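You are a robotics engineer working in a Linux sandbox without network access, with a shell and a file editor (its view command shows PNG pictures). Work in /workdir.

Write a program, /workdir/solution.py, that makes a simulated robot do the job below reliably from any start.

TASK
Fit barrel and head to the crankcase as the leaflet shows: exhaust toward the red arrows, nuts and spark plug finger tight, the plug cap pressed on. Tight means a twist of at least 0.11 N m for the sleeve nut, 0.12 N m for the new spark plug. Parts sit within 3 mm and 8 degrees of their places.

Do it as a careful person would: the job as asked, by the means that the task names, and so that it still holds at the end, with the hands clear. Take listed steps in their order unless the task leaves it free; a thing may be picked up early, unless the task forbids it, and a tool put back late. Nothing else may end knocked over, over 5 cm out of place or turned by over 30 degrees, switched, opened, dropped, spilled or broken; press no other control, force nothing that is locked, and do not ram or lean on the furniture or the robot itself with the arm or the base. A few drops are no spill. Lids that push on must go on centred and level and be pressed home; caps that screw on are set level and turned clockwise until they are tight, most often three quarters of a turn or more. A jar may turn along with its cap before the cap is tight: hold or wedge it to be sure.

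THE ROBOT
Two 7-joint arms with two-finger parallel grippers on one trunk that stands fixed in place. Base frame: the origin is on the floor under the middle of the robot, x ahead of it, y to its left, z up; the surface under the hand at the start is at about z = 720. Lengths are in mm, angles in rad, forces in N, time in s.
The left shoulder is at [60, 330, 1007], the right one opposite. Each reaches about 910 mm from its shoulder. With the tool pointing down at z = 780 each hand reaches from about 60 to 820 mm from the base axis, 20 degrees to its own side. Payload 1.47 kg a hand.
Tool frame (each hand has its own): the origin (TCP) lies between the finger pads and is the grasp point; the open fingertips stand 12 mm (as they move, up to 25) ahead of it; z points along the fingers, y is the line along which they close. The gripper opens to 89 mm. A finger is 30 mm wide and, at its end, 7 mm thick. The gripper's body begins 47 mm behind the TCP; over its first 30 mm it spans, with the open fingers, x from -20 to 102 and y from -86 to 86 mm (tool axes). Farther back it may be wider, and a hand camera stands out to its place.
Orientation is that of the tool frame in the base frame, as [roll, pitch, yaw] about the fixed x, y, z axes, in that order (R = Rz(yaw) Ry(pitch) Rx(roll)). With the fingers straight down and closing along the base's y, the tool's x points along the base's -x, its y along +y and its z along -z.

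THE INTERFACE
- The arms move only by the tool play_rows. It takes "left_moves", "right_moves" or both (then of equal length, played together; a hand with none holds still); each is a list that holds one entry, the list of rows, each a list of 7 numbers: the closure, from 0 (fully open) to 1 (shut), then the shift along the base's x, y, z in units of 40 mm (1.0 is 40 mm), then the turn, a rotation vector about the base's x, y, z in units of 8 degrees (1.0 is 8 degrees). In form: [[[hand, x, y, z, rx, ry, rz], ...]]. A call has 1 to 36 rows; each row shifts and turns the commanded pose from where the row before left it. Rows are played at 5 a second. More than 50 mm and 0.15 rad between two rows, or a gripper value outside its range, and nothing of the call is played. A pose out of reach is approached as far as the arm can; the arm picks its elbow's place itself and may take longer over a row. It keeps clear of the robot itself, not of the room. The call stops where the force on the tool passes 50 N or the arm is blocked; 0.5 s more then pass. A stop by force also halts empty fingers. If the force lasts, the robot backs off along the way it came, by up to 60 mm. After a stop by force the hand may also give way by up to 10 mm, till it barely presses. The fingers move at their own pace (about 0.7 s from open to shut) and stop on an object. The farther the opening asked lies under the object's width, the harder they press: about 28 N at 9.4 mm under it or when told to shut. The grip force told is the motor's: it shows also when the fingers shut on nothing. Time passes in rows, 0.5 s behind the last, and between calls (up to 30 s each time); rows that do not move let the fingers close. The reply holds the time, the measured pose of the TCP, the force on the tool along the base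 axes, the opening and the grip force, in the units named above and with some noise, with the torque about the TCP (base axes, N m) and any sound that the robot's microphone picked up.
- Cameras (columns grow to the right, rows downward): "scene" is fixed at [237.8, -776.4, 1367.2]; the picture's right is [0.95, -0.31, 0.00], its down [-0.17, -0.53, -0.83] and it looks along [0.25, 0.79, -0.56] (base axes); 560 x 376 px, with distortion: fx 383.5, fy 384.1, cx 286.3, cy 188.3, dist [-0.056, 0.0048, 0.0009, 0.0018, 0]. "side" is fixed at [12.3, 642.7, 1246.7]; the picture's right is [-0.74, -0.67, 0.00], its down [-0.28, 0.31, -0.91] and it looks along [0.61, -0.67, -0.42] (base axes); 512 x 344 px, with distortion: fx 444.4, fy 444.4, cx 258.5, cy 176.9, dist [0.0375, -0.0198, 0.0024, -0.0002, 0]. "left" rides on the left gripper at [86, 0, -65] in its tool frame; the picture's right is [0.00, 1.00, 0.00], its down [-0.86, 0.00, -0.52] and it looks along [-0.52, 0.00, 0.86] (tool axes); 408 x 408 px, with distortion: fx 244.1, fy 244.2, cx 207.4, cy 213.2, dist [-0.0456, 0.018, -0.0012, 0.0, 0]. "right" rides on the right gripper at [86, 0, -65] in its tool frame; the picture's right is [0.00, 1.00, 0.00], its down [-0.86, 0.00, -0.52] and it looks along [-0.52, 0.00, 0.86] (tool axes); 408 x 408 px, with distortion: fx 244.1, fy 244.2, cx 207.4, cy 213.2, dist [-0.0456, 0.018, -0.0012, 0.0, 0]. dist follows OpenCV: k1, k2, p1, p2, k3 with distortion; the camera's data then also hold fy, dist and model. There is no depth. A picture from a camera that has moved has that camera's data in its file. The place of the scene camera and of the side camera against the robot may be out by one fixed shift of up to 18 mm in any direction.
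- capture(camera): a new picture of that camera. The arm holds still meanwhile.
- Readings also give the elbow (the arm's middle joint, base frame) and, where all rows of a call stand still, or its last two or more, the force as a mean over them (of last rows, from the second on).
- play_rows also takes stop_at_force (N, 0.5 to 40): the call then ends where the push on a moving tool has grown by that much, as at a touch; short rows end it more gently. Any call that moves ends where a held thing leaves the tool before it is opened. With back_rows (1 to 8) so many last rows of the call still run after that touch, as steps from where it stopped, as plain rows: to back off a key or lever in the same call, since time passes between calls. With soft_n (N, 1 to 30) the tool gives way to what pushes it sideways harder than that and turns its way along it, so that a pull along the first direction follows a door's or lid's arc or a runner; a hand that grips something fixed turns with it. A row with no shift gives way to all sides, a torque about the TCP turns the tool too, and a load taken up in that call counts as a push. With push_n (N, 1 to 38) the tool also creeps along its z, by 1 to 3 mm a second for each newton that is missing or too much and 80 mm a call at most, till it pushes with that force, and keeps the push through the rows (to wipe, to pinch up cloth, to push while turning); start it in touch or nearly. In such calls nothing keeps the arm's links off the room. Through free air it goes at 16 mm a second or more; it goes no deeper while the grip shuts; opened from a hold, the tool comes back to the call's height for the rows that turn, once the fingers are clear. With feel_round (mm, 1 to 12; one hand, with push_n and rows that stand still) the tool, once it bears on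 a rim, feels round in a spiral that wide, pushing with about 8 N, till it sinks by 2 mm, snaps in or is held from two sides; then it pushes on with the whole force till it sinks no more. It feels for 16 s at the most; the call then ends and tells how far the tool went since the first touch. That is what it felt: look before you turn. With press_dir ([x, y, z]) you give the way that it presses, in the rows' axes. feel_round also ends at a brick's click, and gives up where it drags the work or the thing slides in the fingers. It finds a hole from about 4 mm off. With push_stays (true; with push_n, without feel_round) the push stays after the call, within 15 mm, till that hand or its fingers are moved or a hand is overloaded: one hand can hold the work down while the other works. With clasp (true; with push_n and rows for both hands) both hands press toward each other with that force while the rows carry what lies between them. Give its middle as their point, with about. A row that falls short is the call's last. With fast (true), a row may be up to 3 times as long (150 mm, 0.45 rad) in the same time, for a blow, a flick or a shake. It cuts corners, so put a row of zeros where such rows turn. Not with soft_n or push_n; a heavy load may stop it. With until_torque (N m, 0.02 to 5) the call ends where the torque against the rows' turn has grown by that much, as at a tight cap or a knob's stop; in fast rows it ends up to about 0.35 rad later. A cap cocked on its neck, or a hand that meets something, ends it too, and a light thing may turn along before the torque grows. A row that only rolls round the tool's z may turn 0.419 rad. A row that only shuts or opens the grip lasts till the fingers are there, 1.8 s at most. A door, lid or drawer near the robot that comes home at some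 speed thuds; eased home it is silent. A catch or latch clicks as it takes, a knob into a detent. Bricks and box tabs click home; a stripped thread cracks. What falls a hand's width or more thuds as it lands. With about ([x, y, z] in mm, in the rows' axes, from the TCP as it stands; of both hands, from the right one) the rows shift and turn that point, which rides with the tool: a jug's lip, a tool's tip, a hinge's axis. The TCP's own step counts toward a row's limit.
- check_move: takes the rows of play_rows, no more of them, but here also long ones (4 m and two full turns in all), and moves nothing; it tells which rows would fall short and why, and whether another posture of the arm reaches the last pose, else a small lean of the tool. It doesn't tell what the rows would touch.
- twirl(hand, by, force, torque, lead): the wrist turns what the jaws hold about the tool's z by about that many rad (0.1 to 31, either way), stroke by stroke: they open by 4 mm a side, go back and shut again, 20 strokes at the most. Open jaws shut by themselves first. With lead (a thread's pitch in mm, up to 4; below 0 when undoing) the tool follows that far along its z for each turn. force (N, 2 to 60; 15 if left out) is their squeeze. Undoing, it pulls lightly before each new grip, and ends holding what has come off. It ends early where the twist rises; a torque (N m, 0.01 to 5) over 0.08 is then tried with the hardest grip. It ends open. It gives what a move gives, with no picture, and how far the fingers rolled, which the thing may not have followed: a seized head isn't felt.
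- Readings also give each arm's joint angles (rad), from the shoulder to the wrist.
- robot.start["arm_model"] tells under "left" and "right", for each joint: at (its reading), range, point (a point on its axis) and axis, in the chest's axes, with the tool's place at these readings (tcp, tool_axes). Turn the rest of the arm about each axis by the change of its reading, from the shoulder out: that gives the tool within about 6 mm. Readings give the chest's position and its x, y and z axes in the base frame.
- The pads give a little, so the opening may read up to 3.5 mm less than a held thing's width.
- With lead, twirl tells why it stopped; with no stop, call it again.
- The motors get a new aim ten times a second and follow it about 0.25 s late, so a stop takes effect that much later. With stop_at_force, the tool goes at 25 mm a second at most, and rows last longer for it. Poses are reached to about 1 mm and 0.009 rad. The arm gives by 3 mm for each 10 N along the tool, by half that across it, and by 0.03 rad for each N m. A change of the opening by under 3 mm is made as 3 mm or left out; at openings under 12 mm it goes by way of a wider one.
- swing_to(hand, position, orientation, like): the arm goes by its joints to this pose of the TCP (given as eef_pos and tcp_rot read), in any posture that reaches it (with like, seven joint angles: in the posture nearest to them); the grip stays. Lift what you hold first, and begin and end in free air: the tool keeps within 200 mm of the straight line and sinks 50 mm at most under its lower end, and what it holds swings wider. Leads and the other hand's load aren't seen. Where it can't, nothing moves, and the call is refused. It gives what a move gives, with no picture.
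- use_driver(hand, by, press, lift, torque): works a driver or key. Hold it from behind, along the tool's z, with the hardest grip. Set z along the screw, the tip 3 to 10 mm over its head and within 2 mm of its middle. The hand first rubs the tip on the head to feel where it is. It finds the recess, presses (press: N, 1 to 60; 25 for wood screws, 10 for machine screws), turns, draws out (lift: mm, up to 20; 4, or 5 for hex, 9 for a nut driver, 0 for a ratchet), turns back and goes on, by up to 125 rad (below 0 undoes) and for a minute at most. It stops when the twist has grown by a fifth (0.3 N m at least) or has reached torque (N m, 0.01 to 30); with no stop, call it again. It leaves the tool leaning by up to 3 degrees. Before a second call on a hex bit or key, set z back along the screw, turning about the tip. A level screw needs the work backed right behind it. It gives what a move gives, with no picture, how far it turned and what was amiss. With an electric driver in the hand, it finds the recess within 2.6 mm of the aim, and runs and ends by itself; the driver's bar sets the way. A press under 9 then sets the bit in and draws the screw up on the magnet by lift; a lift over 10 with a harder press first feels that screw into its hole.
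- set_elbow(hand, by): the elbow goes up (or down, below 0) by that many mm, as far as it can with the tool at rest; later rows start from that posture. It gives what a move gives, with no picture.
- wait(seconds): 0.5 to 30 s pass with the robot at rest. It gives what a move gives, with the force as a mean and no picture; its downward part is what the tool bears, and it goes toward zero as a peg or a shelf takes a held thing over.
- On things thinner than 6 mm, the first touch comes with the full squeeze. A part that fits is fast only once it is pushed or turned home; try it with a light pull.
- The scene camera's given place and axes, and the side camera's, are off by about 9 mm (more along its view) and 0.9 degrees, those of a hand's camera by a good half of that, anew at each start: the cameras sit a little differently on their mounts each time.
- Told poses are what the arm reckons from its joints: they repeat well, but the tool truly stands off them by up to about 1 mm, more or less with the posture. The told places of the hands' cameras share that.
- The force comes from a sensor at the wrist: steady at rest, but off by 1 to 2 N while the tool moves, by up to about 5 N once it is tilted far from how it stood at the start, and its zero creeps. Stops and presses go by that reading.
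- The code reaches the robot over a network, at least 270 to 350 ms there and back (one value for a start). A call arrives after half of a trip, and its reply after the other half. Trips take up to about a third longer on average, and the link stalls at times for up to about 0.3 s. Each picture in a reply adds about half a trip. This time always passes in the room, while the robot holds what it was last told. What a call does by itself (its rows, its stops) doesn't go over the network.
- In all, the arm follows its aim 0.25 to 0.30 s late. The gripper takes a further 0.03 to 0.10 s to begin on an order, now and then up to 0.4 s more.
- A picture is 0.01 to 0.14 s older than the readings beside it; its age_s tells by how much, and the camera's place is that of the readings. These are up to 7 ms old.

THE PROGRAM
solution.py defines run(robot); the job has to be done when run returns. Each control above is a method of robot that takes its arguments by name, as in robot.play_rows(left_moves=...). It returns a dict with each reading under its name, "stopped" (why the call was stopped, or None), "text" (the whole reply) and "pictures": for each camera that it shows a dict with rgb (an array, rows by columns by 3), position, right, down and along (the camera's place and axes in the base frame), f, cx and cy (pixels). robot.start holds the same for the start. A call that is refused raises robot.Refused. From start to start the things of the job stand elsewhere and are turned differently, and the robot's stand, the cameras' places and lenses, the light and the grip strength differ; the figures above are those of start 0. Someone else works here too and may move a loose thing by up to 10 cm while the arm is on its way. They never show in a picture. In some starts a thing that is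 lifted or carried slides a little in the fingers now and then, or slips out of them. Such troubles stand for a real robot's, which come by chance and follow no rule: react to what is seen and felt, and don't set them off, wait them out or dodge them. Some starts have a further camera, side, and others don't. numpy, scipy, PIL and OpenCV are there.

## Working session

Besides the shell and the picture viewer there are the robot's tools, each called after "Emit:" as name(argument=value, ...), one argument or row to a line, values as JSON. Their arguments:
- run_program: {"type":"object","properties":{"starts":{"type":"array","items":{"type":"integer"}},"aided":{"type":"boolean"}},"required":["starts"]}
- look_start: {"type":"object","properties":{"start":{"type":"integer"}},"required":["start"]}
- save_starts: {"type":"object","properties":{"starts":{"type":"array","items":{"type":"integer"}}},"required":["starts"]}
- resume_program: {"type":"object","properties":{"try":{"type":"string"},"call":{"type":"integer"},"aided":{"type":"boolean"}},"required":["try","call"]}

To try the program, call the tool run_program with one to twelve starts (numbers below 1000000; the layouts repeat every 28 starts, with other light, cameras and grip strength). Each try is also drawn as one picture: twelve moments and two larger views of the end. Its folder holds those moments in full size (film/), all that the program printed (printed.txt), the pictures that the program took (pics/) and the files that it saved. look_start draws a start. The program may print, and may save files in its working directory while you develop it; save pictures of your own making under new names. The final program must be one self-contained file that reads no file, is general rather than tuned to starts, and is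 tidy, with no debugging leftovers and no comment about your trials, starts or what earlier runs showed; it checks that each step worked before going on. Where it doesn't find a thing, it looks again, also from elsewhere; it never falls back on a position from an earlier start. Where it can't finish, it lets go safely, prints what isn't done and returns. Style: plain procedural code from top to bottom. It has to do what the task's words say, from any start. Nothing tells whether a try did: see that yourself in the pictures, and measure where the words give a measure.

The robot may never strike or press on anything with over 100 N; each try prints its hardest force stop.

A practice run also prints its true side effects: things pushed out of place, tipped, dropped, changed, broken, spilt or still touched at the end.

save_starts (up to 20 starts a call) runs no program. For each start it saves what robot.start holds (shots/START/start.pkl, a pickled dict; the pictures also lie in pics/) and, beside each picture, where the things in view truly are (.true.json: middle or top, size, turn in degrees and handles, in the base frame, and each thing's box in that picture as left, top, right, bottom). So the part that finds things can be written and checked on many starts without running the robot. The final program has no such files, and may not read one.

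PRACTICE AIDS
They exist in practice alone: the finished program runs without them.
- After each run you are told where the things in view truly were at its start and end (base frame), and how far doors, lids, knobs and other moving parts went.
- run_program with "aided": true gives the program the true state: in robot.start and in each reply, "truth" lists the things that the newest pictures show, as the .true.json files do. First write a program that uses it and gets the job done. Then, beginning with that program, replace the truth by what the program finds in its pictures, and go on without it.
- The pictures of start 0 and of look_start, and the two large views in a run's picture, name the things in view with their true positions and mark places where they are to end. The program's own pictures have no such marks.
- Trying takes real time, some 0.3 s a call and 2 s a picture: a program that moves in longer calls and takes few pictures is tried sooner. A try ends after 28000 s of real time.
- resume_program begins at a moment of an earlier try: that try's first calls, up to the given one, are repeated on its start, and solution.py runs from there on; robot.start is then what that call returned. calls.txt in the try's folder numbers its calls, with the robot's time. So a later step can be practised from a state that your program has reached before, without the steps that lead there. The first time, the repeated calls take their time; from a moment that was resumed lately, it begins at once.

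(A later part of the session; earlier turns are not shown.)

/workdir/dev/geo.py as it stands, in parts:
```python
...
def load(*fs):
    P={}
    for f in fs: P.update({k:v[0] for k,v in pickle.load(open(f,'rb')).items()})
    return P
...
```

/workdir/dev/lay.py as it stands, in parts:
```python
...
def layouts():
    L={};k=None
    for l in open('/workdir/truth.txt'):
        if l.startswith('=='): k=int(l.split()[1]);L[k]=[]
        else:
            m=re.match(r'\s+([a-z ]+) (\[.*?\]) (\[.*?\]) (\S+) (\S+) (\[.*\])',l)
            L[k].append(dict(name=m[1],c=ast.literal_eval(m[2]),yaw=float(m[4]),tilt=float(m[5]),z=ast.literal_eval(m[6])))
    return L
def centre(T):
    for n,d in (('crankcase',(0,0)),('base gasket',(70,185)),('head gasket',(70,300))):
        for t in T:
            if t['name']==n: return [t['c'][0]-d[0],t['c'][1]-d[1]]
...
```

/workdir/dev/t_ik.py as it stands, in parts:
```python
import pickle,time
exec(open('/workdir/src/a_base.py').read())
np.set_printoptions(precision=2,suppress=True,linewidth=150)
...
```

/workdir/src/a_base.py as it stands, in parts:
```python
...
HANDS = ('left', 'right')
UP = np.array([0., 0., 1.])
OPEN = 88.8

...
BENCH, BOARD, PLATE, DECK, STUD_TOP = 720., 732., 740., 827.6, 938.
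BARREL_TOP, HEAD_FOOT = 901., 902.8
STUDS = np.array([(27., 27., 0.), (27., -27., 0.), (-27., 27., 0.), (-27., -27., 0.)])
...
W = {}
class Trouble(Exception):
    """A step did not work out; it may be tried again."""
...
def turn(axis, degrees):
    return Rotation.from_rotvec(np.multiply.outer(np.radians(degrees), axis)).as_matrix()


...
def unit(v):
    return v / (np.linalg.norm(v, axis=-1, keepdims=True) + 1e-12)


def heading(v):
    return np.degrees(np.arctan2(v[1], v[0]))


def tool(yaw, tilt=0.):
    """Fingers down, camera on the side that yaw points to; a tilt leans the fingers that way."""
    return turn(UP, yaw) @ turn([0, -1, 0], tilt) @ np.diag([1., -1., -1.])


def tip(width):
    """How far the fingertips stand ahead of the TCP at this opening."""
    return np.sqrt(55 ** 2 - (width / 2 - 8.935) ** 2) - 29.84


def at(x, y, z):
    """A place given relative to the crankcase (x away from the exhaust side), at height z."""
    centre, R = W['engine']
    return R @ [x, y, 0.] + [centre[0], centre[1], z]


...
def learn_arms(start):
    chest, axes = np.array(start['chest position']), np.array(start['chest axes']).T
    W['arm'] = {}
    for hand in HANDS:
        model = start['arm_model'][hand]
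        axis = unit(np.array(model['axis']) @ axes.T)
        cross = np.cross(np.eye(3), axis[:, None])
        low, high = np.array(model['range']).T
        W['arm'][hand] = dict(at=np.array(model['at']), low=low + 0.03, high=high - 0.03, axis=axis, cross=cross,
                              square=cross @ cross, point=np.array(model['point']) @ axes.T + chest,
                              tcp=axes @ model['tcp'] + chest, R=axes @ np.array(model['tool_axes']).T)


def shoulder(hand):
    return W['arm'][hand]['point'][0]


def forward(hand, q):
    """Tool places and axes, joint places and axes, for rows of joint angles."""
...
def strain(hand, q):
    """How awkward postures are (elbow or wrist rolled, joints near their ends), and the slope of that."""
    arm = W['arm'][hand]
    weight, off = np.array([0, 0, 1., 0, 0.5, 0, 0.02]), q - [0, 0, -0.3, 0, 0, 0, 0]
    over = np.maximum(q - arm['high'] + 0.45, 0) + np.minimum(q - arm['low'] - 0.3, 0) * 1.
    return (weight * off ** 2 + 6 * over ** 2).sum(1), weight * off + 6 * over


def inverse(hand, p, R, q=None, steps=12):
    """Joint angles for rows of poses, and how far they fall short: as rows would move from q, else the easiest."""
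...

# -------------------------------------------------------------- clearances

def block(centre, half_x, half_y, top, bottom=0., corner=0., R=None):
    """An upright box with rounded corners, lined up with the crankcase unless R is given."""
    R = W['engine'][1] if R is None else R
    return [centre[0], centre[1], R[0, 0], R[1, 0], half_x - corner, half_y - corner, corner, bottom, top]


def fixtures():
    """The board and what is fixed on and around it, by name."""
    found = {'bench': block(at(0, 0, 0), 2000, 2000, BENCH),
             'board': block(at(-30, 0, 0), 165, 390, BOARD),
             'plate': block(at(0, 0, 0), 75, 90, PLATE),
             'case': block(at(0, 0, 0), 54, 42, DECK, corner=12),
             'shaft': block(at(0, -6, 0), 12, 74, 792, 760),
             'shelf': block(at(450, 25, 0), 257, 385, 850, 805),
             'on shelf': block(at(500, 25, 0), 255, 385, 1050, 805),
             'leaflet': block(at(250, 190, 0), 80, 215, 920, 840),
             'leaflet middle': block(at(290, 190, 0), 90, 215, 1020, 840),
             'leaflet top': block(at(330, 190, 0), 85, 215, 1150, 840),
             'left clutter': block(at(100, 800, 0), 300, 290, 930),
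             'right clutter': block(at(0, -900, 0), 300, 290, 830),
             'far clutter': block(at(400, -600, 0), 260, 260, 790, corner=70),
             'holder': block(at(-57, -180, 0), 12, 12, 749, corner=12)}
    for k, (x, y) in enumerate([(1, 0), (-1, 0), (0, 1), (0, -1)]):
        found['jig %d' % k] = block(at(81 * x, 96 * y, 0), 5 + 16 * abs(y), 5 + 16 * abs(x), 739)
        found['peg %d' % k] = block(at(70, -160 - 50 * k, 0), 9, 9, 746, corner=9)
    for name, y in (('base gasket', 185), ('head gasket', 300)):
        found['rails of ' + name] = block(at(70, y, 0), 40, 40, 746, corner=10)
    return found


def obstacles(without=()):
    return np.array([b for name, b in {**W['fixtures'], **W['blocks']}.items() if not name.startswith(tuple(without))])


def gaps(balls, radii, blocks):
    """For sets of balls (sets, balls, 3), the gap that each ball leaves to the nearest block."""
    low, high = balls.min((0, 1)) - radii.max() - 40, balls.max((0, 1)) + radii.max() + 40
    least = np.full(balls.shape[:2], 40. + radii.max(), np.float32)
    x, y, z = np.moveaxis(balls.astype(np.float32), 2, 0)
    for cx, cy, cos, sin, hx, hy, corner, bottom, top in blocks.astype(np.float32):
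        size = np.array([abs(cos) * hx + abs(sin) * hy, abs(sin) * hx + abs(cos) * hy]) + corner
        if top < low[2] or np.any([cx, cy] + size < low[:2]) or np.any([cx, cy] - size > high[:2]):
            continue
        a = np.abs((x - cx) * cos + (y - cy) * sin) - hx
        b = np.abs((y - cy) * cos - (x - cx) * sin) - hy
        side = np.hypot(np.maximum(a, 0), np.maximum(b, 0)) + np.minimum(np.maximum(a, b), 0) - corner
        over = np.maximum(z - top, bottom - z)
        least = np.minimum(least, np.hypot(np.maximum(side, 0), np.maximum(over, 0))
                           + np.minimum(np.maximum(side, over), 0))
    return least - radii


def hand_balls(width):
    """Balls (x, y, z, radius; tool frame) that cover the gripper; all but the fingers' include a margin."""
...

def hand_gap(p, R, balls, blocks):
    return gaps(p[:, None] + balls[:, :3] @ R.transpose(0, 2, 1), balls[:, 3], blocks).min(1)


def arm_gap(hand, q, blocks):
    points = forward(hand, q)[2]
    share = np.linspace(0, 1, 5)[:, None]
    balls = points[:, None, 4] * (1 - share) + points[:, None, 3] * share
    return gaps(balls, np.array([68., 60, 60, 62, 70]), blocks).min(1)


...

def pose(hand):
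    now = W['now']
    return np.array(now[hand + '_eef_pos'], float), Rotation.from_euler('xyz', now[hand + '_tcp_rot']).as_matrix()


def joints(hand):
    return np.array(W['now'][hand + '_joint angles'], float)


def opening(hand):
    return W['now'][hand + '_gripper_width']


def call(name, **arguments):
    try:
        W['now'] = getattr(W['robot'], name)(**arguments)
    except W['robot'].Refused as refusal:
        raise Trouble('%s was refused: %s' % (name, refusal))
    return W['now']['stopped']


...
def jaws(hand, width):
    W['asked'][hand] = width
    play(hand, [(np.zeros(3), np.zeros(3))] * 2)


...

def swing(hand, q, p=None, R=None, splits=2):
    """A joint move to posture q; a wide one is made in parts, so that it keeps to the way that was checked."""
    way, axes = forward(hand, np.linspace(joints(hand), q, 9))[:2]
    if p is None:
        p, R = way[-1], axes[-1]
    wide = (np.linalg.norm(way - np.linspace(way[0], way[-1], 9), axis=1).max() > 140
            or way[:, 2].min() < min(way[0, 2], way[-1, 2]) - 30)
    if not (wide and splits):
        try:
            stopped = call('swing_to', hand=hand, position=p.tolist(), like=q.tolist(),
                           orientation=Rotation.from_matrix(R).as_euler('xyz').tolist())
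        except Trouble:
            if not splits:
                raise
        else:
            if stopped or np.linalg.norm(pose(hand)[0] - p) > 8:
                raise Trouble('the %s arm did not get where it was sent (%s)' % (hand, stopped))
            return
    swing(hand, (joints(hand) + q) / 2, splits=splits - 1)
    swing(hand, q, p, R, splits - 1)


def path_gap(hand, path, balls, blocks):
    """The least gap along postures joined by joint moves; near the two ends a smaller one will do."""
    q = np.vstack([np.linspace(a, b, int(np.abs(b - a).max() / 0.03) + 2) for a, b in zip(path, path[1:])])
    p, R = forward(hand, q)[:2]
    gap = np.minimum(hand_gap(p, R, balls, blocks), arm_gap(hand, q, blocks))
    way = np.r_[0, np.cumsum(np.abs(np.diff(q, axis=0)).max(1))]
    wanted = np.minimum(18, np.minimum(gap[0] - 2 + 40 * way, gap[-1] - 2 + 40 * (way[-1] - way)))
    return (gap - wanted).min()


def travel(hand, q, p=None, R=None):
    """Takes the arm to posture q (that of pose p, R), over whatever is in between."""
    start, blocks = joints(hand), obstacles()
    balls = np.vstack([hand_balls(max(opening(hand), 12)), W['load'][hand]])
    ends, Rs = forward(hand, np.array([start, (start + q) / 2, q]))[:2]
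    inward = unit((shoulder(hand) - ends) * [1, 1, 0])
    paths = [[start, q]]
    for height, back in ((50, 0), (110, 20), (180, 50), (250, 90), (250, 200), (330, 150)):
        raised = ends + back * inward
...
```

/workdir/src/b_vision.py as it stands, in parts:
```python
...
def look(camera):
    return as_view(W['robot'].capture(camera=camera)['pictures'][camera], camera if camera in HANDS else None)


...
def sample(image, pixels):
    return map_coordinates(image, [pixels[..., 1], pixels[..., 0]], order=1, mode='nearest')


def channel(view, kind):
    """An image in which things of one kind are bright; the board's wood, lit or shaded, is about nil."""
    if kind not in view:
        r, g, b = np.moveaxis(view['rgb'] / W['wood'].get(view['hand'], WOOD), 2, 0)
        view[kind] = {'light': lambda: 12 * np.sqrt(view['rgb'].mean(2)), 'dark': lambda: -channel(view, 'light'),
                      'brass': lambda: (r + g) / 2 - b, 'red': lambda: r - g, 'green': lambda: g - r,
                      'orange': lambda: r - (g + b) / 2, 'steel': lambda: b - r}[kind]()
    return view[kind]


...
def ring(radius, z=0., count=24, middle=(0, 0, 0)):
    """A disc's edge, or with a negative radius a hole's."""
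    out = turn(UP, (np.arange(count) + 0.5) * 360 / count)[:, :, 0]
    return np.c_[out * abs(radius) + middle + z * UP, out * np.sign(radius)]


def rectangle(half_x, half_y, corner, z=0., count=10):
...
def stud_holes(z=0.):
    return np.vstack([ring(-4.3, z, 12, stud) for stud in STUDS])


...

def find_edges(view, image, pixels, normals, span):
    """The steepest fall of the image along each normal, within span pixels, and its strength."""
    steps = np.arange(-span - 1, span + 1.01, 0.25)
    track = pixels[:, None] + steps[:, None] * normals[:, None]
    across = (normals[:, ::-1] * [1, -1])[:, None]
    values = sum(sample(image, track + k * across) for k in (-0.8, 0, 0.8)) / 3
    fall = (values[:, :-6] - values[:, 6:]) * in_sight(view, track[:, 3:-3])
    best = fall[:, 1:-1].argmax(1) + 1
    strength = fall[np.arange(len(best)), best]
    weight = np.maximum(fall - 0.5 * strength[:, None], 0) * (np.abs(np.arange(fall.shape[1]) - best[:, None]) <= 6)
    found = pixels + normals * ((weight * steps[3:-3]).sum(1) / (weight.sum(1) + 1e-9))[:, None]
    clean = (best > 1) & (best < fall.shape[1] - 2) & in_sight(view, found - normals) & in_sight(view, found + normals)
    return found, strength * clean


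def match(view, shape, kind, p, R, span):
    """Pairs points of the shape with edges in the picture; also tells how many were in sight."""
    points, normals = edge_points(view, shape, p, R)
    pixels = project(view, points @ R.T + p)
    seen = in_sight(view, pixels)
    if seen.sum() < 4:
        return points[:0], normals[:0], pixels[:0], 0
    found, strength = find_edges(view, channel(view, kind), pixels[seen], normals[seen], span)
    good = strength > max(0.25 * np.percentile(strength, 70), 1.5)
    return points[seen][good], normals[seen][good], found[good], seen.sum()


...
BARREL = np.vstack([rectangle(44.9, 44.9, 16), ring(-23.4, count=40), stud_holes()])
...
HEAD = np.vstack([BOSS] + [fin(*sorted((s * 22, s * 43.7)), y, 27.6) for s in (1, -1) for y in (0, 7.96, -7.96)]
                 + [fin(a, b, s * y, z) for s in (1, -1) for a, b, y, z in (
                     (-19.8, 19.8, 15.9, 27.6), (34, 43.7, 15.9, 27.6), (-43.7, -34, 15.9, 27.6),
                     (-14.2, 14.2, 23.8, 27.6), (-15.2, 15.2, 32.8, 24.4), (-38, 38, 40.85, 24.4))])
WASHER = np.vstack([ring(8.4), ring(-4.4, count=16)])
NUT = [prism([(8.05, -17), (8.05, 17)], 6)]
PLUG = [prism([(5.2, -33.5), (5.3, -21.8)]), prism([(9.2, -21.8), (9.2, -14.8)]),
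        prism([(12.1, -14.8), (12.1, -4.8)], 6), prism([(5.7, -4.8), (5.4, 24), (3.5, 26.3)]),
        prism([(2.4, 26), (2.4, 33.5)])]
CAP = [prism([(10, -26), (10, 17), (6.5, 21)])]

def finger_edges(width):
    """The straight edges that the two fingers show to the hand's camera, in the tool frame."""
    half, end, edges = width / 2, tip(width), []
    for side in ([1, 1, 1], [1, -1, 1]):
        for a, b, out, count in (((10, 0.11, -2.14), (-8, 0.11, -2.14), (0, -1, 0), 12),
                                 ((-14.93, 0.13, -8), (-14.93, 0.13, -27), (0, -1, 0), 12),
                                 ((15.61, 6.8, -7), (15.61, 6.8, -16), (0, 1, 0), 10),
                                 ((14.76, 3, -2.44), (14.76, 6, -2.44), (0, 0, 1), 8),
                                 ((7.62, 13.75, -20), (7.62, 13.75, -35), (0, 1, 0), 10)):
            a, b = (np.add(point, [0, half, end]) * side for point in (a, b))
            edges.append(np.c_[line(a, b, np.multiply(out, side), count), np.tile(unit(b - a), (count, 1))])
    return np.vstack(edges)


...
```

```bash
cd /workdir; python - <<'E'
s=open('src/a_base.py').read()
# geometry helper
s=s.replace('''def tool(yaw, tilt=0.):''','''def align(a, b):
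    """The shortest turn that takes direction a to b."""
    axis = np.cross(a, b)
    return Rotation.from_rotvec(unit(axis) * np.arctan2(np.linalg.norm(axis), a @ b)).as_matrix()


def tool(yaw, tilt=0.):''')
s=s.replace("""    over = np.maximum(q - arm['high'] + 0.45, 0) + np.minimum(q - arm['low'] - 0.3, 0) * 1.
""","""    over = np.maximum(q - arm['high'] + 0.45, 0) + np.minimum(q - arm['low'] - 0.3, 0)
""")
s=s.replace('''

# -------------------------------------------------------------- clearances
''','''

def usable(hand, q):
    """Whether postures leave room for small corrections: the elbow not straight, no joint at its end."""
    arm = W['arm'][hand]
    return (q[:, 3] > 0.6) & (q > arm['low'] + 0.06).all(1) & (q < arm['high'] - 0.06).all(1)


# -------------------------------------------------------------- clearances
''')
a=s.index("def obstacles(");b=s.index("def gaps(")
s=s[:a]+'''def part_block(part):
    p, R, kind = part['p'], part['R'], KINDS[part['kind']]
    if 'radius' not in kind:
        (x0, y0, _), (x1, y1, z1) = kind['box']
        return block(p + R @ [(x0 + x1) / 2, 0, 0], (x1 - x0) / 2, (y1 - y0) / 2, p[2] + z1, corner=8, R=R)
    half, radius, rise, run = kind['box'][1][2], kind['radius'], abs(R[2, 2]), np.hypot(*R[:2, 2])
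    return block(p, half * run + radius * rise, radius, p[2] + half * rise + radius * run, corner=2,
                 R=turn(UP, heading(R[:, 2])))


def obstacles(without=None):
    """The fixtures, the engine as far as it is built, and the loose parts but for one."""
    loose = [part_block(part) for part in W['loose'] if part is not without]
    return np.array([*W['fixtures'].values(), *W['built'].values(), *loose])


def other_arm(hand, q=None):
    """Blocks round the other arm, as it stands or in posture q."""
    p, _, points, _ = (v[0] for v in forward(other(hand), (joints(other(hand)) if q is None else q)[None]))
    balls = [(p + 95 * UP, 125)] + [(points[4] + share * (points[3] - points[4]), 70) for share in (0, 0.35, 0.7, 1)]
    return np.array([block(middle, r, r, middle[2] + r, middle[2] - r, r, np.eye(3)) for middle, r in balls])


'''+s[b:]
s=s.replace("""    for name, y in (('base gasket', 185)""","""    for hand in HANDS:
        found[hand + ' arm base'] = block(shoulder(hand), 70, 70, 1080, corner=70)
    for name, y in (('base gasket', 185)""")
s=s.replace("""             'holder': block(""","""             'stand': block([-100, 0], 250, 700, 750, R=np.eye(3)),
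             'holder': block(""")
s=s.replace('''def pose(hand):''','''def other(hand):
    return HANDS[hand == HANDS[0]]


def pose(hand):''')
a=s.index("def swing(hand")
s=s[:a]+'''def swing(hand, q, p=None, R=None, splits=2):
    """A joint move to posture q; a wide one is made in parts, so that it keeps to the way that was checked."""
    way, axes = forward(hand, np.linspace(joints(hand), q, 9))[:2]
    goal, Rg = (way[-1], axes[-1]) if p is None else (p, R)
    wide = (np.linalg.norm(way - np.linspace(way[0], way[-1], 9), axis=1).max() > 140
            or way[:, 2].min() < min(way[0, 2], way[-1, 2]) - 30)
    if not (wide and splits):
        try:
            stopped = call('swing_to', hand=hand, position=goal.tolist(), like=q.tolist(),
                           orientation=Rotation.from_matrix(Rg).as_euler('xyz').tolist())
        except Trouble:
            if not splits:
                raise
        else:
            if stopped or np.linalg.norm(pose(hand)[0] - goal) > (25 if p is None else 8):
                raise Trouble('the %s arm did not get where it was sent (%s)' % (hand, stopped))
            return
    swing(hand, (joints(hand) + q) / 2, splits=splits - 1)
    swing(hand, q, p, R, splits - 1)


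def path_gap(hand, path, balls, blocks):
    """The least gap to spare along postures joined by joint moves; near the two ends a smaller one will do."""
    q = np.vstack([np.linspace(a, b, int(np.abs(b - a).max() / 0.03) + 2) for a, b in zip(path, path[1:])])
    p, R = forward(hand, q)[:2]
    gap = np.c_[gaps(p[:, None] + balls[:, :3] @ R.transpose(0, 2, 1), balls[:, 3], blocks), arm_gap(hand, q, blocks)]
    way = np.r_[0, np.cumsum(np.abs(np.diff(q, axis=0)).max(1))][:, None]
    wanted = np.minimum(18, np.minimum(gap[0].min() - 2 + 40 * way, gap[-1].min() - 2 + 40 * (way[-1] - way)))
    return (gap - wanted).min()


def travel(hand, q, p=None, R=None):
    """Takes the arm to posture q (that of pose p, R), over whatever is in between."""
    start, blocks = joints(hand), np.vstack([obstacles(), other_arm(hand)])
    balls = np.vstack([hand_balls(max(opening(hand), 12)), load_balls(hand)])
    postures = np.array([start, (start + q) / 2, q])
    ends, Rs = forward(hand, postures)[:2]
    inward = unit((shoulder(hand) - ends) * [1, 1, 0])
    detours = [(50, 0, 0), (110, 20, 0), (180, 50, 0), (250, 90, 0), (100, 120, 0), (250, 200, 0), (330, 150, 0)]
    detours += list(W['dice'].uniform([20, -40, -150], [330, 220, 150], (25, 3)))
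    if path_gap(hand, [start, q], balls, blocks) >= 0:
        return swing(hand, q, p, R)
    for height, back, aside in detours:
        raised = ends + back * inward + aside * np.cross(inward, UP)
        raised[:, 2] = np.maximum(ends[:, 2], np.minimum(ends[:, 2] + height, 1130))
        a, b, c = inverse(hand, raised, Rs, postures, 20)[0]
        for vias in ([b], [a], [c], [a, c], [a, b, c], [a, W['home'][hand], c]):
            if usable(hand, np.array(vias)).all() and path_gap(hand, [start, *vias, q], balls, blocks) >= 0:
                for via in vias:
                    swing(hand, via)
                return swing(hand, q, p, R)
    raise Trouble('no free way for the %s arm' % hand)


def park(hand):
    if np.abs(joints(hand) - W['home'][hand]).max() > 0.25:
        travel(hand, W['home'][hand])
'''
s=s.replace('''def hand_gap(''','''def load_balls(hand):
    """Balls (tool frame) over the faces of what the hand holds."""
    held = W['held']
    if not held or held['hand'] != hand:
        return np.zeros((0, 4))
    grid = np.meshgrid(*[np.linspace(a, b, int((b - a) / 24) + 2) for a, b in zip(*KINDS[held['kind']]['box'])])
    points = np.stack(grid, -1).reshape(-1, 3) @ held['R'].T + held['p']
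    return np.c_[points, np.zeros(len(points))]


def hand_gap(''')
open('src/a_base.py','w').write(s)

s=open('src/b_vision.py').read()
s=s.replace("""def find_edges(view, image, pixels, normals, span):
    \"\"\"The steepest fall of the image along each normal, within span pixels, and its strength.\"\"\"
""","""def find_edges(view, kind, pixels, normals, span):
    \"\"\"The steepest fall of a channel (of 'any': fall or rise) along each normal, and its strength.\"\"\"
""").replace("sum(sample(image, track + k * across)","sum(sample(channel(view, kind), track + k * across)")
s=s.replace("""    best = fall[:, 1:-1]""","""    fall = np.abs(fall) if kind == 'any' else fall
    best = fall[:, 1:-1]""").replace("find_edges(view, channel(view, kind), pixels[seen]","find_edges(view, kind, pixels[seen]")
s=s.replace("""                      'brass': lambda""","""                      'any': lambda: channel(view, 'light'),
                      'brass': lambda""")
s=s.replace('''

def finger_edges(''','''

def gasket(half, corner, bore):
    return np.vstack([rectangle(half, half, corner), ring(-bore, count=40), stud_holes()])


def rod(radius, half):
    return (-radius, -radius, -half), (radius, radius, half)


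# Each kind of part: its outline, the channel that shows it, its box, its width in the fingers, and the height of its
# origin when it rests on a top (rest), first meets what it slides onto (entry), is let go there (low) and is home.
KINDS = {
    'base gasket': dict(shape=gasket(40, 12, 27.3), colour='green', box=((-40, -40, -1.5), (40, 40, 0)), width=80,
                        rest=1.5, entry=939.5, low=897, home=829.1),
    'barrel': dict(shape=BARREL, colour='light', box=((-70, -45, -83), (45, 45, 0)), width=27,
                   rest=83, entry=1010, low=BARREL_TOP, home=BARREL_TOP),
    'head gasket': dict(shape=gasket(38, 11, 23.8), colour='orange', box=((-38, -38, -1.5), (38, 38, 0)), width=76,
                        rest=1.5, entry=939.5, low=913.5, home=HEAD_FOOT),
    'head': dict(shape=HEAD, colour='light', box=((-45, -45, 0), (45, 45, 37.2)), width=85,
                 rest=0, entry=STUD_TOP, low=HEAD_FOOT, home=HEAD_FOOT),
    'washer': dict(shape=WASHER, colour='steel', box=((-8.4, -8.4, -1.6), (8.4, 8.4, 0)), width=16.8,
                   rest=1.6, entry=939.6, low=935.5, home=918.1),
    'nut': dict(shape=NUT, colour='brass', box=rod(8, 17), width=16, radius=8, hold=10,
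                rest=7, entry=955, low=947.5, home=935.4),
    'plug': dict(shape=PLUG, colour='steel', box=rod(12, 33.5), width=11.2, radius=12, hold=17,
                 rest=10.5, entry=973.5, low=966, home=961.8),
    'cap': dict(shape=CAP, colour='red', box=rod(10, 26), width=20, radius=10, hold=8,
                rest=10, entry=1021.3, low=992, home=986)}


def finger_edges(''')
open('src/b_vision.py','w').write(s)
E
cat > src/c_plan.py <<'E'


# ---------------------------------------------------------------- planning

def options(p, R, cost, balls, lifts, without=None, least=0.5, hands=HANDS):
    """Of these tool poses, those that a hand reaches with room to spare at each lift: (cost, hand, index, posture).

    The posture is that at the last lift. After a trouble the order is shuffled a little, to try something else."""
    blocks, found = obstacles(without), []
    gap = np.min([gaps(p[:, None] + lift * UP + balls[:, :3] @ R.transpose(0, 2, 1), balls[:, 3], blocks)
                  for lift in lifts], 0)
    cost = cost + (np.maximum(10 - gap[:, balls[:, 3] > 0], 0) / 6).max(1) ** 2 + np.maximum(3 - gap.min(1), 0) / 4
    clear = np.flatnonzero(gap.min(1) >= least)
    for hand in hands:
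        near = clear[np.linalg.norm(p[clear] - 270 * R[clear, :, 2] - shoulder(hand), axis=1) < 740]
        near = near[np.argsort(cost[near])[:260]]
        if not len(near):
            continue
        around = np.vstack([blocks, other_arm(hand, W['home'][other(hand)])])
        first, short = inverse(hand, p[near] + lifts[-1] * UP, R[near])
        last, shorter = inverse(hand, p[near] + lifts[0] * UP, R[near], first)
        good = (short < 0.5) & (shorter < 0.5) & (hand_gap(p[near] + lifts[-1] * UP, R[near], balls, around) > least)
        total = cost[near] + W['dice'].uniform(0, 0.01 + W['shuffle'], len(near)) + 0.5 * (hand != W['busy'])
        for q in (first, last):
            good &= usable(hand, q) & (arm_gap(hand, q, around) > 5)
            total += strain(hand, q)[0] / 2 + 4 * np.maximum(1 - q[:, 3], 0) + 2 * np.maximum(0.15 - q[:, 5], 0)
        found += [(total[k], hand, near[k], first[k]) for k in np.flatnonzero(good)]
    return sorted(found, key=lambda option: option[0])


def go(hand, q, p, R, width=None):
    """Parks the other arm and brings this one to a planned pose, with the jaws at this width."""
    park(other(hand))
    W['busy'] = hand
    if width is not None and width < opening(hand) - 2:
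        jaws(hand, width)
    travel(hand, q, p, R)
    if width is not None and width > opening(hand) + 2:
        jaws(hand, width)


def in_clear_view(places, target, blocks, skip=22.):
    """Whether the lines from these places to the target pass all blocks."""
    reach = np.linalg.norm(places - target, axis=1)[:, None]
    steps = skip + (reach - skip) * np.linspace(0, 1, 24) ** 1.5
    return gaps(target + steps[..., None] * unit(places - target)[:, None], np.zeros(24), blocks).min(1) > 3


def look_at(target, towards, distance, without=None, hands=HANDS):
    """Takes a picture of the target from about this direction and distance."""
    R = np.array([tool(yaw, tilt) for yaw in range(0, 360, 15) for tilt in (0, 14, 28, 42, 56)])
    rays = unit(np.array([[-0.35, 0, 0.94], [-0.1, 0, 1], [-0.62, 0, 0.78], [-0.3, 0.35, 0.9], [-0.3, -0.35, 0.9]]))
    way = np.concatenate([R @ ray for ray in rays])
    cost = (np.degrees(np.arccos(np.clip(-way @ unit(towards), -1, 1))) / 9) ** 2
    cost += np.repeat([0, 0.5, 0.5, 1, 1], len(R))
    R, places = np.tile(R, (len(rays), 1, 1)), target - distance * way
    keep = in_clear_view(places, target, obstacles(without)) & (cost < 40)
    p, R = (places - R @ CAMERA)[keep], R[keep]
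    found = options(p, R, cost[keep], hand_balls(60), [0], least=14, hands=hands) if keep.any() else []
    if not found:
        raise Trouble('no pose from which to look at %s' % np.round(target))
    _, hand, k, q = found[0]
    go(hand, q, p[k], R[k], None if 50 < opening(hand) else 60)
    return look(hand)


def pinch(spot, yaw, tilt, depth, width):
    """The tool pose whose fingers reach that deep below a spot, with the spot midway across the pads."""
    R, slope = tool(yaw, tilt), np.tan(np.radians(tilt)) + 1e-9
    back, front = -depth * slope, min(depth / slope, 30 * np.hypot(1, slope) - depth * slope)
    return spot - depth * UP - turn(UP, yaw)[:, 0] * (back + front) / 2 - R @ [-15, 0, tip(width)], R


def wall_grip(top, yaw, tilt, side):
    """The tool pose with one finger in the barrel's bore and one on the fins at that side."""
    t, depth = np.radians(tilt), 24 - 0.6 * tilt
    back = -15 * np.cos(t) - (depth + 15 * np.sin(t)) * np.tan(t)
    front = min(15 * np.cos(t), depth / np.tan(t + 1e-6))
    inside = np.sqrt(23.4 ** 2 - ((front - back) / 2) ** 2)
    R = tool(yaw, tilt)
    return top + turn(UP, yaw) @ [-(back + front) / 2, side * (inside + 45) / 2, -depth] - R @ [0, 0, tip(45 - inside)], R


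def grips(part):
    """Groups of ways to take a part so that it can be fitted at once: (width, opening, [(p, R, cost)])."""
    p, R, name, kind = part['p'], part['R'], part['kind'], KINDS[part['kind']]
    width, yaw, ways = kind['width'], heading(R[:, 0]), []
    raised = p[2] - kind['rest'] > ground(p) + 6
    if name.endswith('gasket'):
        for quarter in range(4):
            for tilt in (0, 8, 15, 22):
                Rt = tool(yaw + 90 * quarter, tilt)
                ways.append((p - Rt @ [0, 0, tip(width) - 6], Rt, abs(tilt - 8) / 10) if raised
                            else (*pinch(p, yaw + 90 * quarter, tilt, 1, width), tilt))
        return [(width, OPEN, ways)]
    if name == 'barrel':
        return [(width, 42, [(*wall_grip(p, yaw + 90 * quarter, tilt, side), tilt / 4 + quarter % 2)
                             for quarter in range(4) for side in (1, -1) for tilt in (0, 6, 10, 14, 18)])]
    if name == 'head':
        return [(width, OPEN, [(*pinch(p + 24.4 * UP, yaw + half, tilt, 9.4, width), tilt / 6)
                               for half in (0, 180) for tilt in (0, 6, 10, 14, 18)])]
    if name == 'washer':
        for yaw in range(0, 360, 15):
            for tilt in (0, 6, 10, 14, 18, 23):
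                Rt = tool(yaw, tilt)
                ways.append((p - Rt @ [-min(tilt, 10), 0, tip(width) - 3], Rt, tilt / 8) if raised
                            else (*pinch(p, yaw, tilt, 1, width), tilt))
        return [(width, 28, ways)]
    axis = R[:, 2]
    for yaw in range(0, 360, 15) if abs(axis[2]) > 0.95 else (heading(axis), heading(-axis)):
        for tilt in range(0, 61, 5):
            lean = np.degrees(np.arccos(-tool(yaw, tilt)[:, 2] @ axis))
            for less in (0, 1.2, 2.4) if lean < 58 else ():
                ways.append((*pinch(p + kind['hold'] * axis, yaw, tilt, kind['rest'] - 0.7 - less, width),
                             less + (max(lean - 42, 0) / 10) ** 2 + (max(tilt - 45, 0) / 10) ** 2))
    return [(width, width + spare, [(a, b, c + (14 - spare) / 3) for a, b, c in ways]) for spare in (14, 7) if ways]


def rough_grips(part):
    """Groups of ways to take a nut, the plug or the cap so as to lay it down better: across it or by its ends."""
    p, axis, kind = part['p'], part['R'][:, 2], KINDS[part['kind']]
    length, depth, groups = 2 * kind['box'][1][2], kind['rest'] - 0.7, []
    spots = [(p + along * axis, abs(along) / 8) for along in (0, -8, 8)]
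    if part['kind'] == 'plug':
        spots = [(p - 9.8 * axis, 0), (p + 17 * axis, 2)]
    upright = abs(axis[2]) > 0.9
    for skew in range(-90, 90, 15) if upright else (0, -18, 18, -35, 35):
        ways = [(*pinch(spot, heading(axis) + half + skew, tilt, depth - less, 2 * kind['radius']),
                 cost + less + (0 if upright else abs(skew) / 6 + abs(tilt - 15) / 20))
                for spot, cost in spots for half in (0, 180) for tilt in (0, 12, 24, 35, 45, 55) for less in (0, 2)]
        wider = 0 if upright else length * abs(np.sin(np.radians(skew))) * 0.8
        groups.append((2 * kind['radius'], 2 * kind['radius'] + 11 + wider, ways))
    for skew in (0, -15, 15) if abs(axis[2]) < 0.3 else ():
        ways = [(*pinch(p, heading(axis) + side + skew, tilt, depth, length), 2 + abs(skew) / 5 + abs(tilt - 15) / 20)
                for side in (90, -90) for tilt in (0, 12, 24, 35, 45, 55)]
        groups.append((length, min(length + 13, OPEN), ways))
    return groups


def ground(p):
    """The height of the board, or beside it of the bench."""
    x, y, _ = (p - at(-30, 0, 0)) @ W['engine'][1]
    return BOARD if abs(x) < 165 and abs(y) < 390 else BENCH


def grip_options(part, groups, hands=HANDS):
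    """The grips that can be made, best first."""
    found = []
    for width, wide, ways in groups:
        p, R, cost = map(np.array, zip(*ways))
        rise = KINDS[part['kind']].get('radius', 0) + {'barrel': 36, 'head': 30}.get(part['kind'], 22)
        balls = np.vstack([hand_balls(wide), hand_balls(width)])
        found += [dict(cost=total, hand=hand, p=p[k], R=R[k], q=q, width=width, opening=wide, rise=rise)
                  for total, hand, k, q in options(p, R, cost, balls, [0, 8, rise], part, 0.3, hands)]
    return sorted(found, key=lambda grip: grip['cost'])


def in_tool(p, R, part):
    """A part's pose in the frame of the tool at p, R."""
    return dict(kind=part['kind'], p=R.T @ (part['p'] - p), R=R.T @ part['R'])


def seat_options(hand, held, place, had):
    """Tool poses that bring a held part to where it is let go on the engine; had: the part's axes before."""
    name, kind = held['kind'], KINDS[held['kind']]
    yaws = np.arange(0., 360, 360 / {'barrel': 1, 'head': 2, 'base gasket': 4, 'head gasket': 4}.get(name, 24))
    R = W['exhaust'] @ turn(UP, yaws) @ held['R'].T
    cost = np.zeros(len(R))
    if name.endswith('gasket'):
        cost = 4. * (np.einsum('nij,ij->n', R @ held['R'], had) < 2)
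    p = [place[0], place[1], kind['low']] - R @ held['p']
    rise = kind['entry'] - kind['low'] + 14
    balls = hand_balls(min(kind['width'] + 8, OPEN))
    return [dict(cost=total, p=p[k] + rise * UP, R=R[k], q=q)
            for total, _, k, q in options(p, R, cost, balls, np.linspace(0, rise, 5), None, 0.3, [hand])]


def plan_fitting(part, place):
    """The best grip with which a hand can take the part straight to its place, if there is one."""
    plans, tried = [], dict.fromkeys(HANDS, 0)
    for grip in grip_options(part, grips(part)):
        if plans and grip['cost'] > min(total for total, _ in plans) - 0.5 or tried[grip['hand']] > 24:
            continue
        tried[grip['hand']] += 1 + 4 * bool(plans)
        seats = seat_options(grip['hand'], in_tool(grip['p'], grip['R'], part), place, part['R'])
        plans += [(grip['cost'] + seat['cost'], grip) for seat in seats[:1]]
    return min(plans, key=lambda plan: plan[0])[1] if plans else None


def laying_options(hand, held, width):
    """Tool poses that lay a held part on a free spot of the board, a rod with its lower end away from the robot."""
    kind, ways = KINDS[held['kind']], []
    spots = np.array([at(x, y, BOARD) for x in (-150, -115, -70, -20, 25) for y in range(-345, 346, 46)])
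    size = np.abs(kind['box']).max()
    blocks = obstacles()
    room = gaps(spots[:, None] + 30 * UP, np.zeros(1), blocks[blocks[:, 8] > BOARD + 1] * [1, 1, 1, 1, 1, 1, 1, 0, 2])[:, 0]
    turns = [tool(yaw, tilt) for yaw in range(0, 360, 20) for tilt in (0, 15, 30, 45)]
    if 'radius' not in kind:
        turns = turn(UP, np.arange(0., 360, 30)) @ held['R'].T
    corners = np.stack(np.meshgrid(*np.transpose(kind['box'])), -1).reshape(-1, 3)
    for spot, free in zip(spots, room):
        outward = min((spot - shoulder(side) for side in HANDS), key=np.linalg.norm) * [1, 1, 0]
        for R in turns if free > min(size + 12, 39) else ():
            axis = R @ held['R'][:, 2]
            cost = abs(np.linalg.norm(outward) - 560) / 120 + max(39.9 - free, 0) / 4
            if 'radius' in kind:
                off = np.degrees(np.arccos(np.clip(-unit(axis * [1, 1, 0]) @ unit(outward), -1, 1)))
                cost += (off / 40) ** 2 + 4 * abs(axis[2]) + 50 * (abs(axis[2]) > 0.8)
                height = kind['box'][1][2] * abs(axis[2]) + kind['rest'] * np.hypot(*axis[:2])
            else:
                height = -corners[:, 2].min()
            ways.append((spot + (height + 4) * UP - R @ held['p'], R, cost))
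    if not ways:
        return []
    p, R, cost = map(np.array, zip(*sorted(ways, key=lambda way: way[2])[:900]))
    return [dict(cost=total, p=p[k] + 25 * UP, R=R[k], q=q)
            for total, _, k, q in options(p, R, cost, hand_balls(min(width + 12, OPEN)), [0, 25], None, 0, [hand])]


def plan_shifting(part):
    """The best grip with which a hand can lay a rod that lies awkwardly somewhere better."""
    plans, tried = [], dict.fromkeys(HANDS, 0)
    for grip in grip_options(part, rough_grips(part)):
        if tried[grip['hand']] < 12:
            tried[grip['hand']] += 1 + 3 * bool(plans)
            spots = laying_options(grip['hand'], in_tool(grip['p'], grip['R'], part), grip['width'])
            plans += [(grip['cost'] + spot['cost'], grip) for spot in spots[:1]]
    if not plans:
        raise Trouble('no way to take the %s' % part['kind'])
    return min(plans, key=lambda plan: plan[0])[1]


def plan_strokes(spot, width, depth):
    """How to turn an upright hexagon whose top is at spot when it is home: hand, tilt, first yaw, sweep, posture."""
    balls = hand_balls(1.155 * width + 7)
    for tilt, sweep in ((0, 240), (0, 120), (10, 120), (18, 120), (26, 120), (16, 60), (24, 60), (32, 60)):
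        yaws = np.arange(-240, 241, 20)
        p, R = map(np.array, zip(*[pinch(spot, yaw, tilt, depth, width) for yaw in yaws]))
        found, plans = options(p, R, 0. * yaws, balls, [0, 8, 30]), []
        for hand in HANDS:
            reached = {k: (cost, q) for cost, side, k, q in found if side == hand}
            for first in reached:
                arc = [reached.get(first - k) for k in range(sweep // 20 + 2)]
                if all(arc) and np.abs(np.diff([q for _, q in arc], axis=0)).max() < 1:
                    plans.append((np.mean([cost for cost, _ in arc]), hand, tilt, yaws[first], sweep, arc[0][1]))
        if plans:
            return min(plans, key=lambda plan: plan[0])[1:]
    raise Trouble('no hand reaches the place to turn it')
E
sed -i "s/^OPEN = 88.8/OPEN = 88.8\nCAMERA = np.array([86., 0., -65.])/" src/a_base.py
cat > /tmp/t.py <<'E'
exec(open('/workdir/dev/dv.py').read())
import sys;sys.path.insert(0,'/workdir/dev');import lay
exec(open('/workdir/dev/off.py').read())
for L in map(int,sys.argv[1:]):
    world(L);t=time.time();out=[]
    for n,name in enumerate(['base gasket','barrel','head gasket','head']+['washer']*4+['nut']*4+['plug','cap']):
        c=[p for p in W['loose'] if p['kind']==name]
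        if not c: out.append(name+':?');build(name,n%4,at(*STUDS[n%4]) if name in('washer','nut') else at(0,0,0));continue
        part=c[0];place=at(*STUDS[n%4]) if name in('washer','nut') else at(0,0,0);s=name[:6]
        for flip in ((0,1) if 'radius' in KINDS[name] else (0,)):
            if flip: part['R']=part['R']@turn([1,0,0],180)
            g=plan_fitting(part,place);tag=''
            if g is None and 'radius' in KINDS[name]:
                try: g=plan_shifting(part);tag='S'
                except Trouble: pass
            s+=' FAIL%s'%np.round(part['p'][:2]-at(0,0,0)[:2]) if g is None else ' %s%s%d/%.0f'%(tag,g['hand'][0],round(np.degrees(np.arccos(-g['R'][2,2]))),g['cost'])
        W['loose']=[p for p in W['loose'] if p is not part]
        if name in('nut','plug'):
            try: r=plan_strokes(np.r_[place[:2],952.4 if name=='nut' else 957],*((14,10.5) if name=='nut' else (21,9)));s+=' [%s%d,%d]'%(r[0][0],r[1],r[3])
            except Trouble: s+=' [FAIL]'
        build(name,n%4,place);out.append(s)
    print(L,'%.0fs'%(time.time()-t),'; '.join(out))
E
cat > dev/off.py <<'E'
def build(name,k,place):
    if name=='barrel': W['built'].update(barrel=block(place,45,45,BARREL_TOP,corner=16),exhaust=block(at(-57,0,0),14,13,880,830))
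    if name=='head': W['built'].update(head=block(place,45,45,930.6,corner=10),boss=block(place,13.7,13.7,940.2,corner=13.7))
    if name=='nut': W['built']['nut %d'%k]=block(place,8,8,952.5,corner=8)
    if name=='plug': W['built'].update(hexagon=block(place,12,12,957.2,corner=12),plug=block(place,6,6,995.5,corner=6))
NAMES={'cylinder barrel':'barrel','finned head':'head','sleeve nut':'nut','new spark plug':'plug','plug cap':'cap','washer':'washer','base gasket':'base gasket','head gasket':'head gasket'}
def true_part(name,c,yaw,tilt):
    k=NAMES[name];p=np.array(c,float);R=turn(UP,yaw+90)
    if k=='barrel': p=p+R@[12.3,0,0];p[2]+=41.7
    elif k=='head': p[2]-=19
    elif k=='washer': p[2]+=.6
    elif 'gasket' in k: p[2]+=.5
    else:
        R=turn(UP,yaw+(0 if k=='plug' else 90))@turn([0,1,0],tilt)@turn(UP,30)
        if tilt==90 and k=='plug': p[2]+=.5
    return dict(kind=k,p=p,R=R)
def world(L):
    T=lay.layouts()[L];c=lay.centre(T);st=pickle.load(open('/workdir/shots/%d/start.pkl'%L,'rb'));learn_arms(st);W['now']=dict(st)
    W.update(engine=(np.array([*c,0.]),np.eye(3)),exhaust=np.eye(3),dice=np.random.default_rng(0),shuffle=0,busy='left',held=None);W['fixtures']=fixtures()
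    W['built']={'stud %d'%k:block(at(*s),3.5,3.5,938,800,3.5) for k,s in enumerate(STUDS)};W['built']['piston']=block(at(0,0,0),23,23,873.5,corner=23)
    W['home']={h:inverse(h,np.array([shoulder(h)*[1,1.7,1]+[190,0,90]]),tool(40*np.sign(shoulder(h)[1]))[None])[0][0] for h in HANDS}
    W['loose']=[true_part(t['name'],t['c'],t['yaw'],t['tilt']) for t in T if t['name'] in NAMES]
E
python /tmp/t.py 0 3 & python /tmp/t.py 1 4; wait
```

```text
1 11s base g FAIL[ 70. 185.]; barrel l0/0; head g FAIL[ 70. 300.]; head FAIL[-150.   17.]; washer FAIL[  70. -160.]; washer FAIL[  70. -210.]; washer FAIL[  70. -260.]; washer FAIL[  70. -310.]; nut r45/1 Sl12/2 [l0,240]; nut Sl55/3 l55/9 [l0,240]; nut r45/1 l45/1 [l0,240]; nut Sl12/1 l45/3 [l0,240]; plug Sr45/4 Sr35/3 [l0,240]; cap r45/2 l45/1
4 9s base g FAIL[ 70. 185.]; barrel l6/2; head g FAIL[ 70. 300.]; head l10/2; washer FAIL[  70. -210.]; washer FAIL[  70. -260.]; washer FAIL[  70. -310.]; washer:?; nut r45/1 r45/2 [l16,60]; nut r45/1 r45/2 [l24,60]; nut Sr45/12 Sr45/12 [l0,240]; nut r45/3 Sr12/1 [l10,120]; plug l45/1 Sl0/1 [l26,120]; cap l45/1 Sr12/1/tmp/t.py:16: RuntimeWarning: invalid value encountered in arccos
  s+=' FAIL%s'%np.round(part['p'][:2]-at(0,0,0)[:2]) if g is None else ' %s%s%d/%.0f'%(tag,g['hand'][0],round(np.degrees(np.arccos(-g['R'][2,2]))),g['cost'])
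Traceback (most recent call last):
  File "/tmp/t.py", line 16, in <module>
    s+=' FAIL%s'%np.round(part['p'][:2]-at(0,0,0)[:2]) if g is None else ' %s%s%d/%.0f'%(tag,g['hand'][0],round(np.degrees(np.arccos(-g['R'][2,2]))),g['cost'])
                                                                                                          ~~~~~^^^^^^^^^^^^^^^^^^^^^^^^^^^^^^^^^^^^^
ValueError: cannot convert float NaN to integer
```

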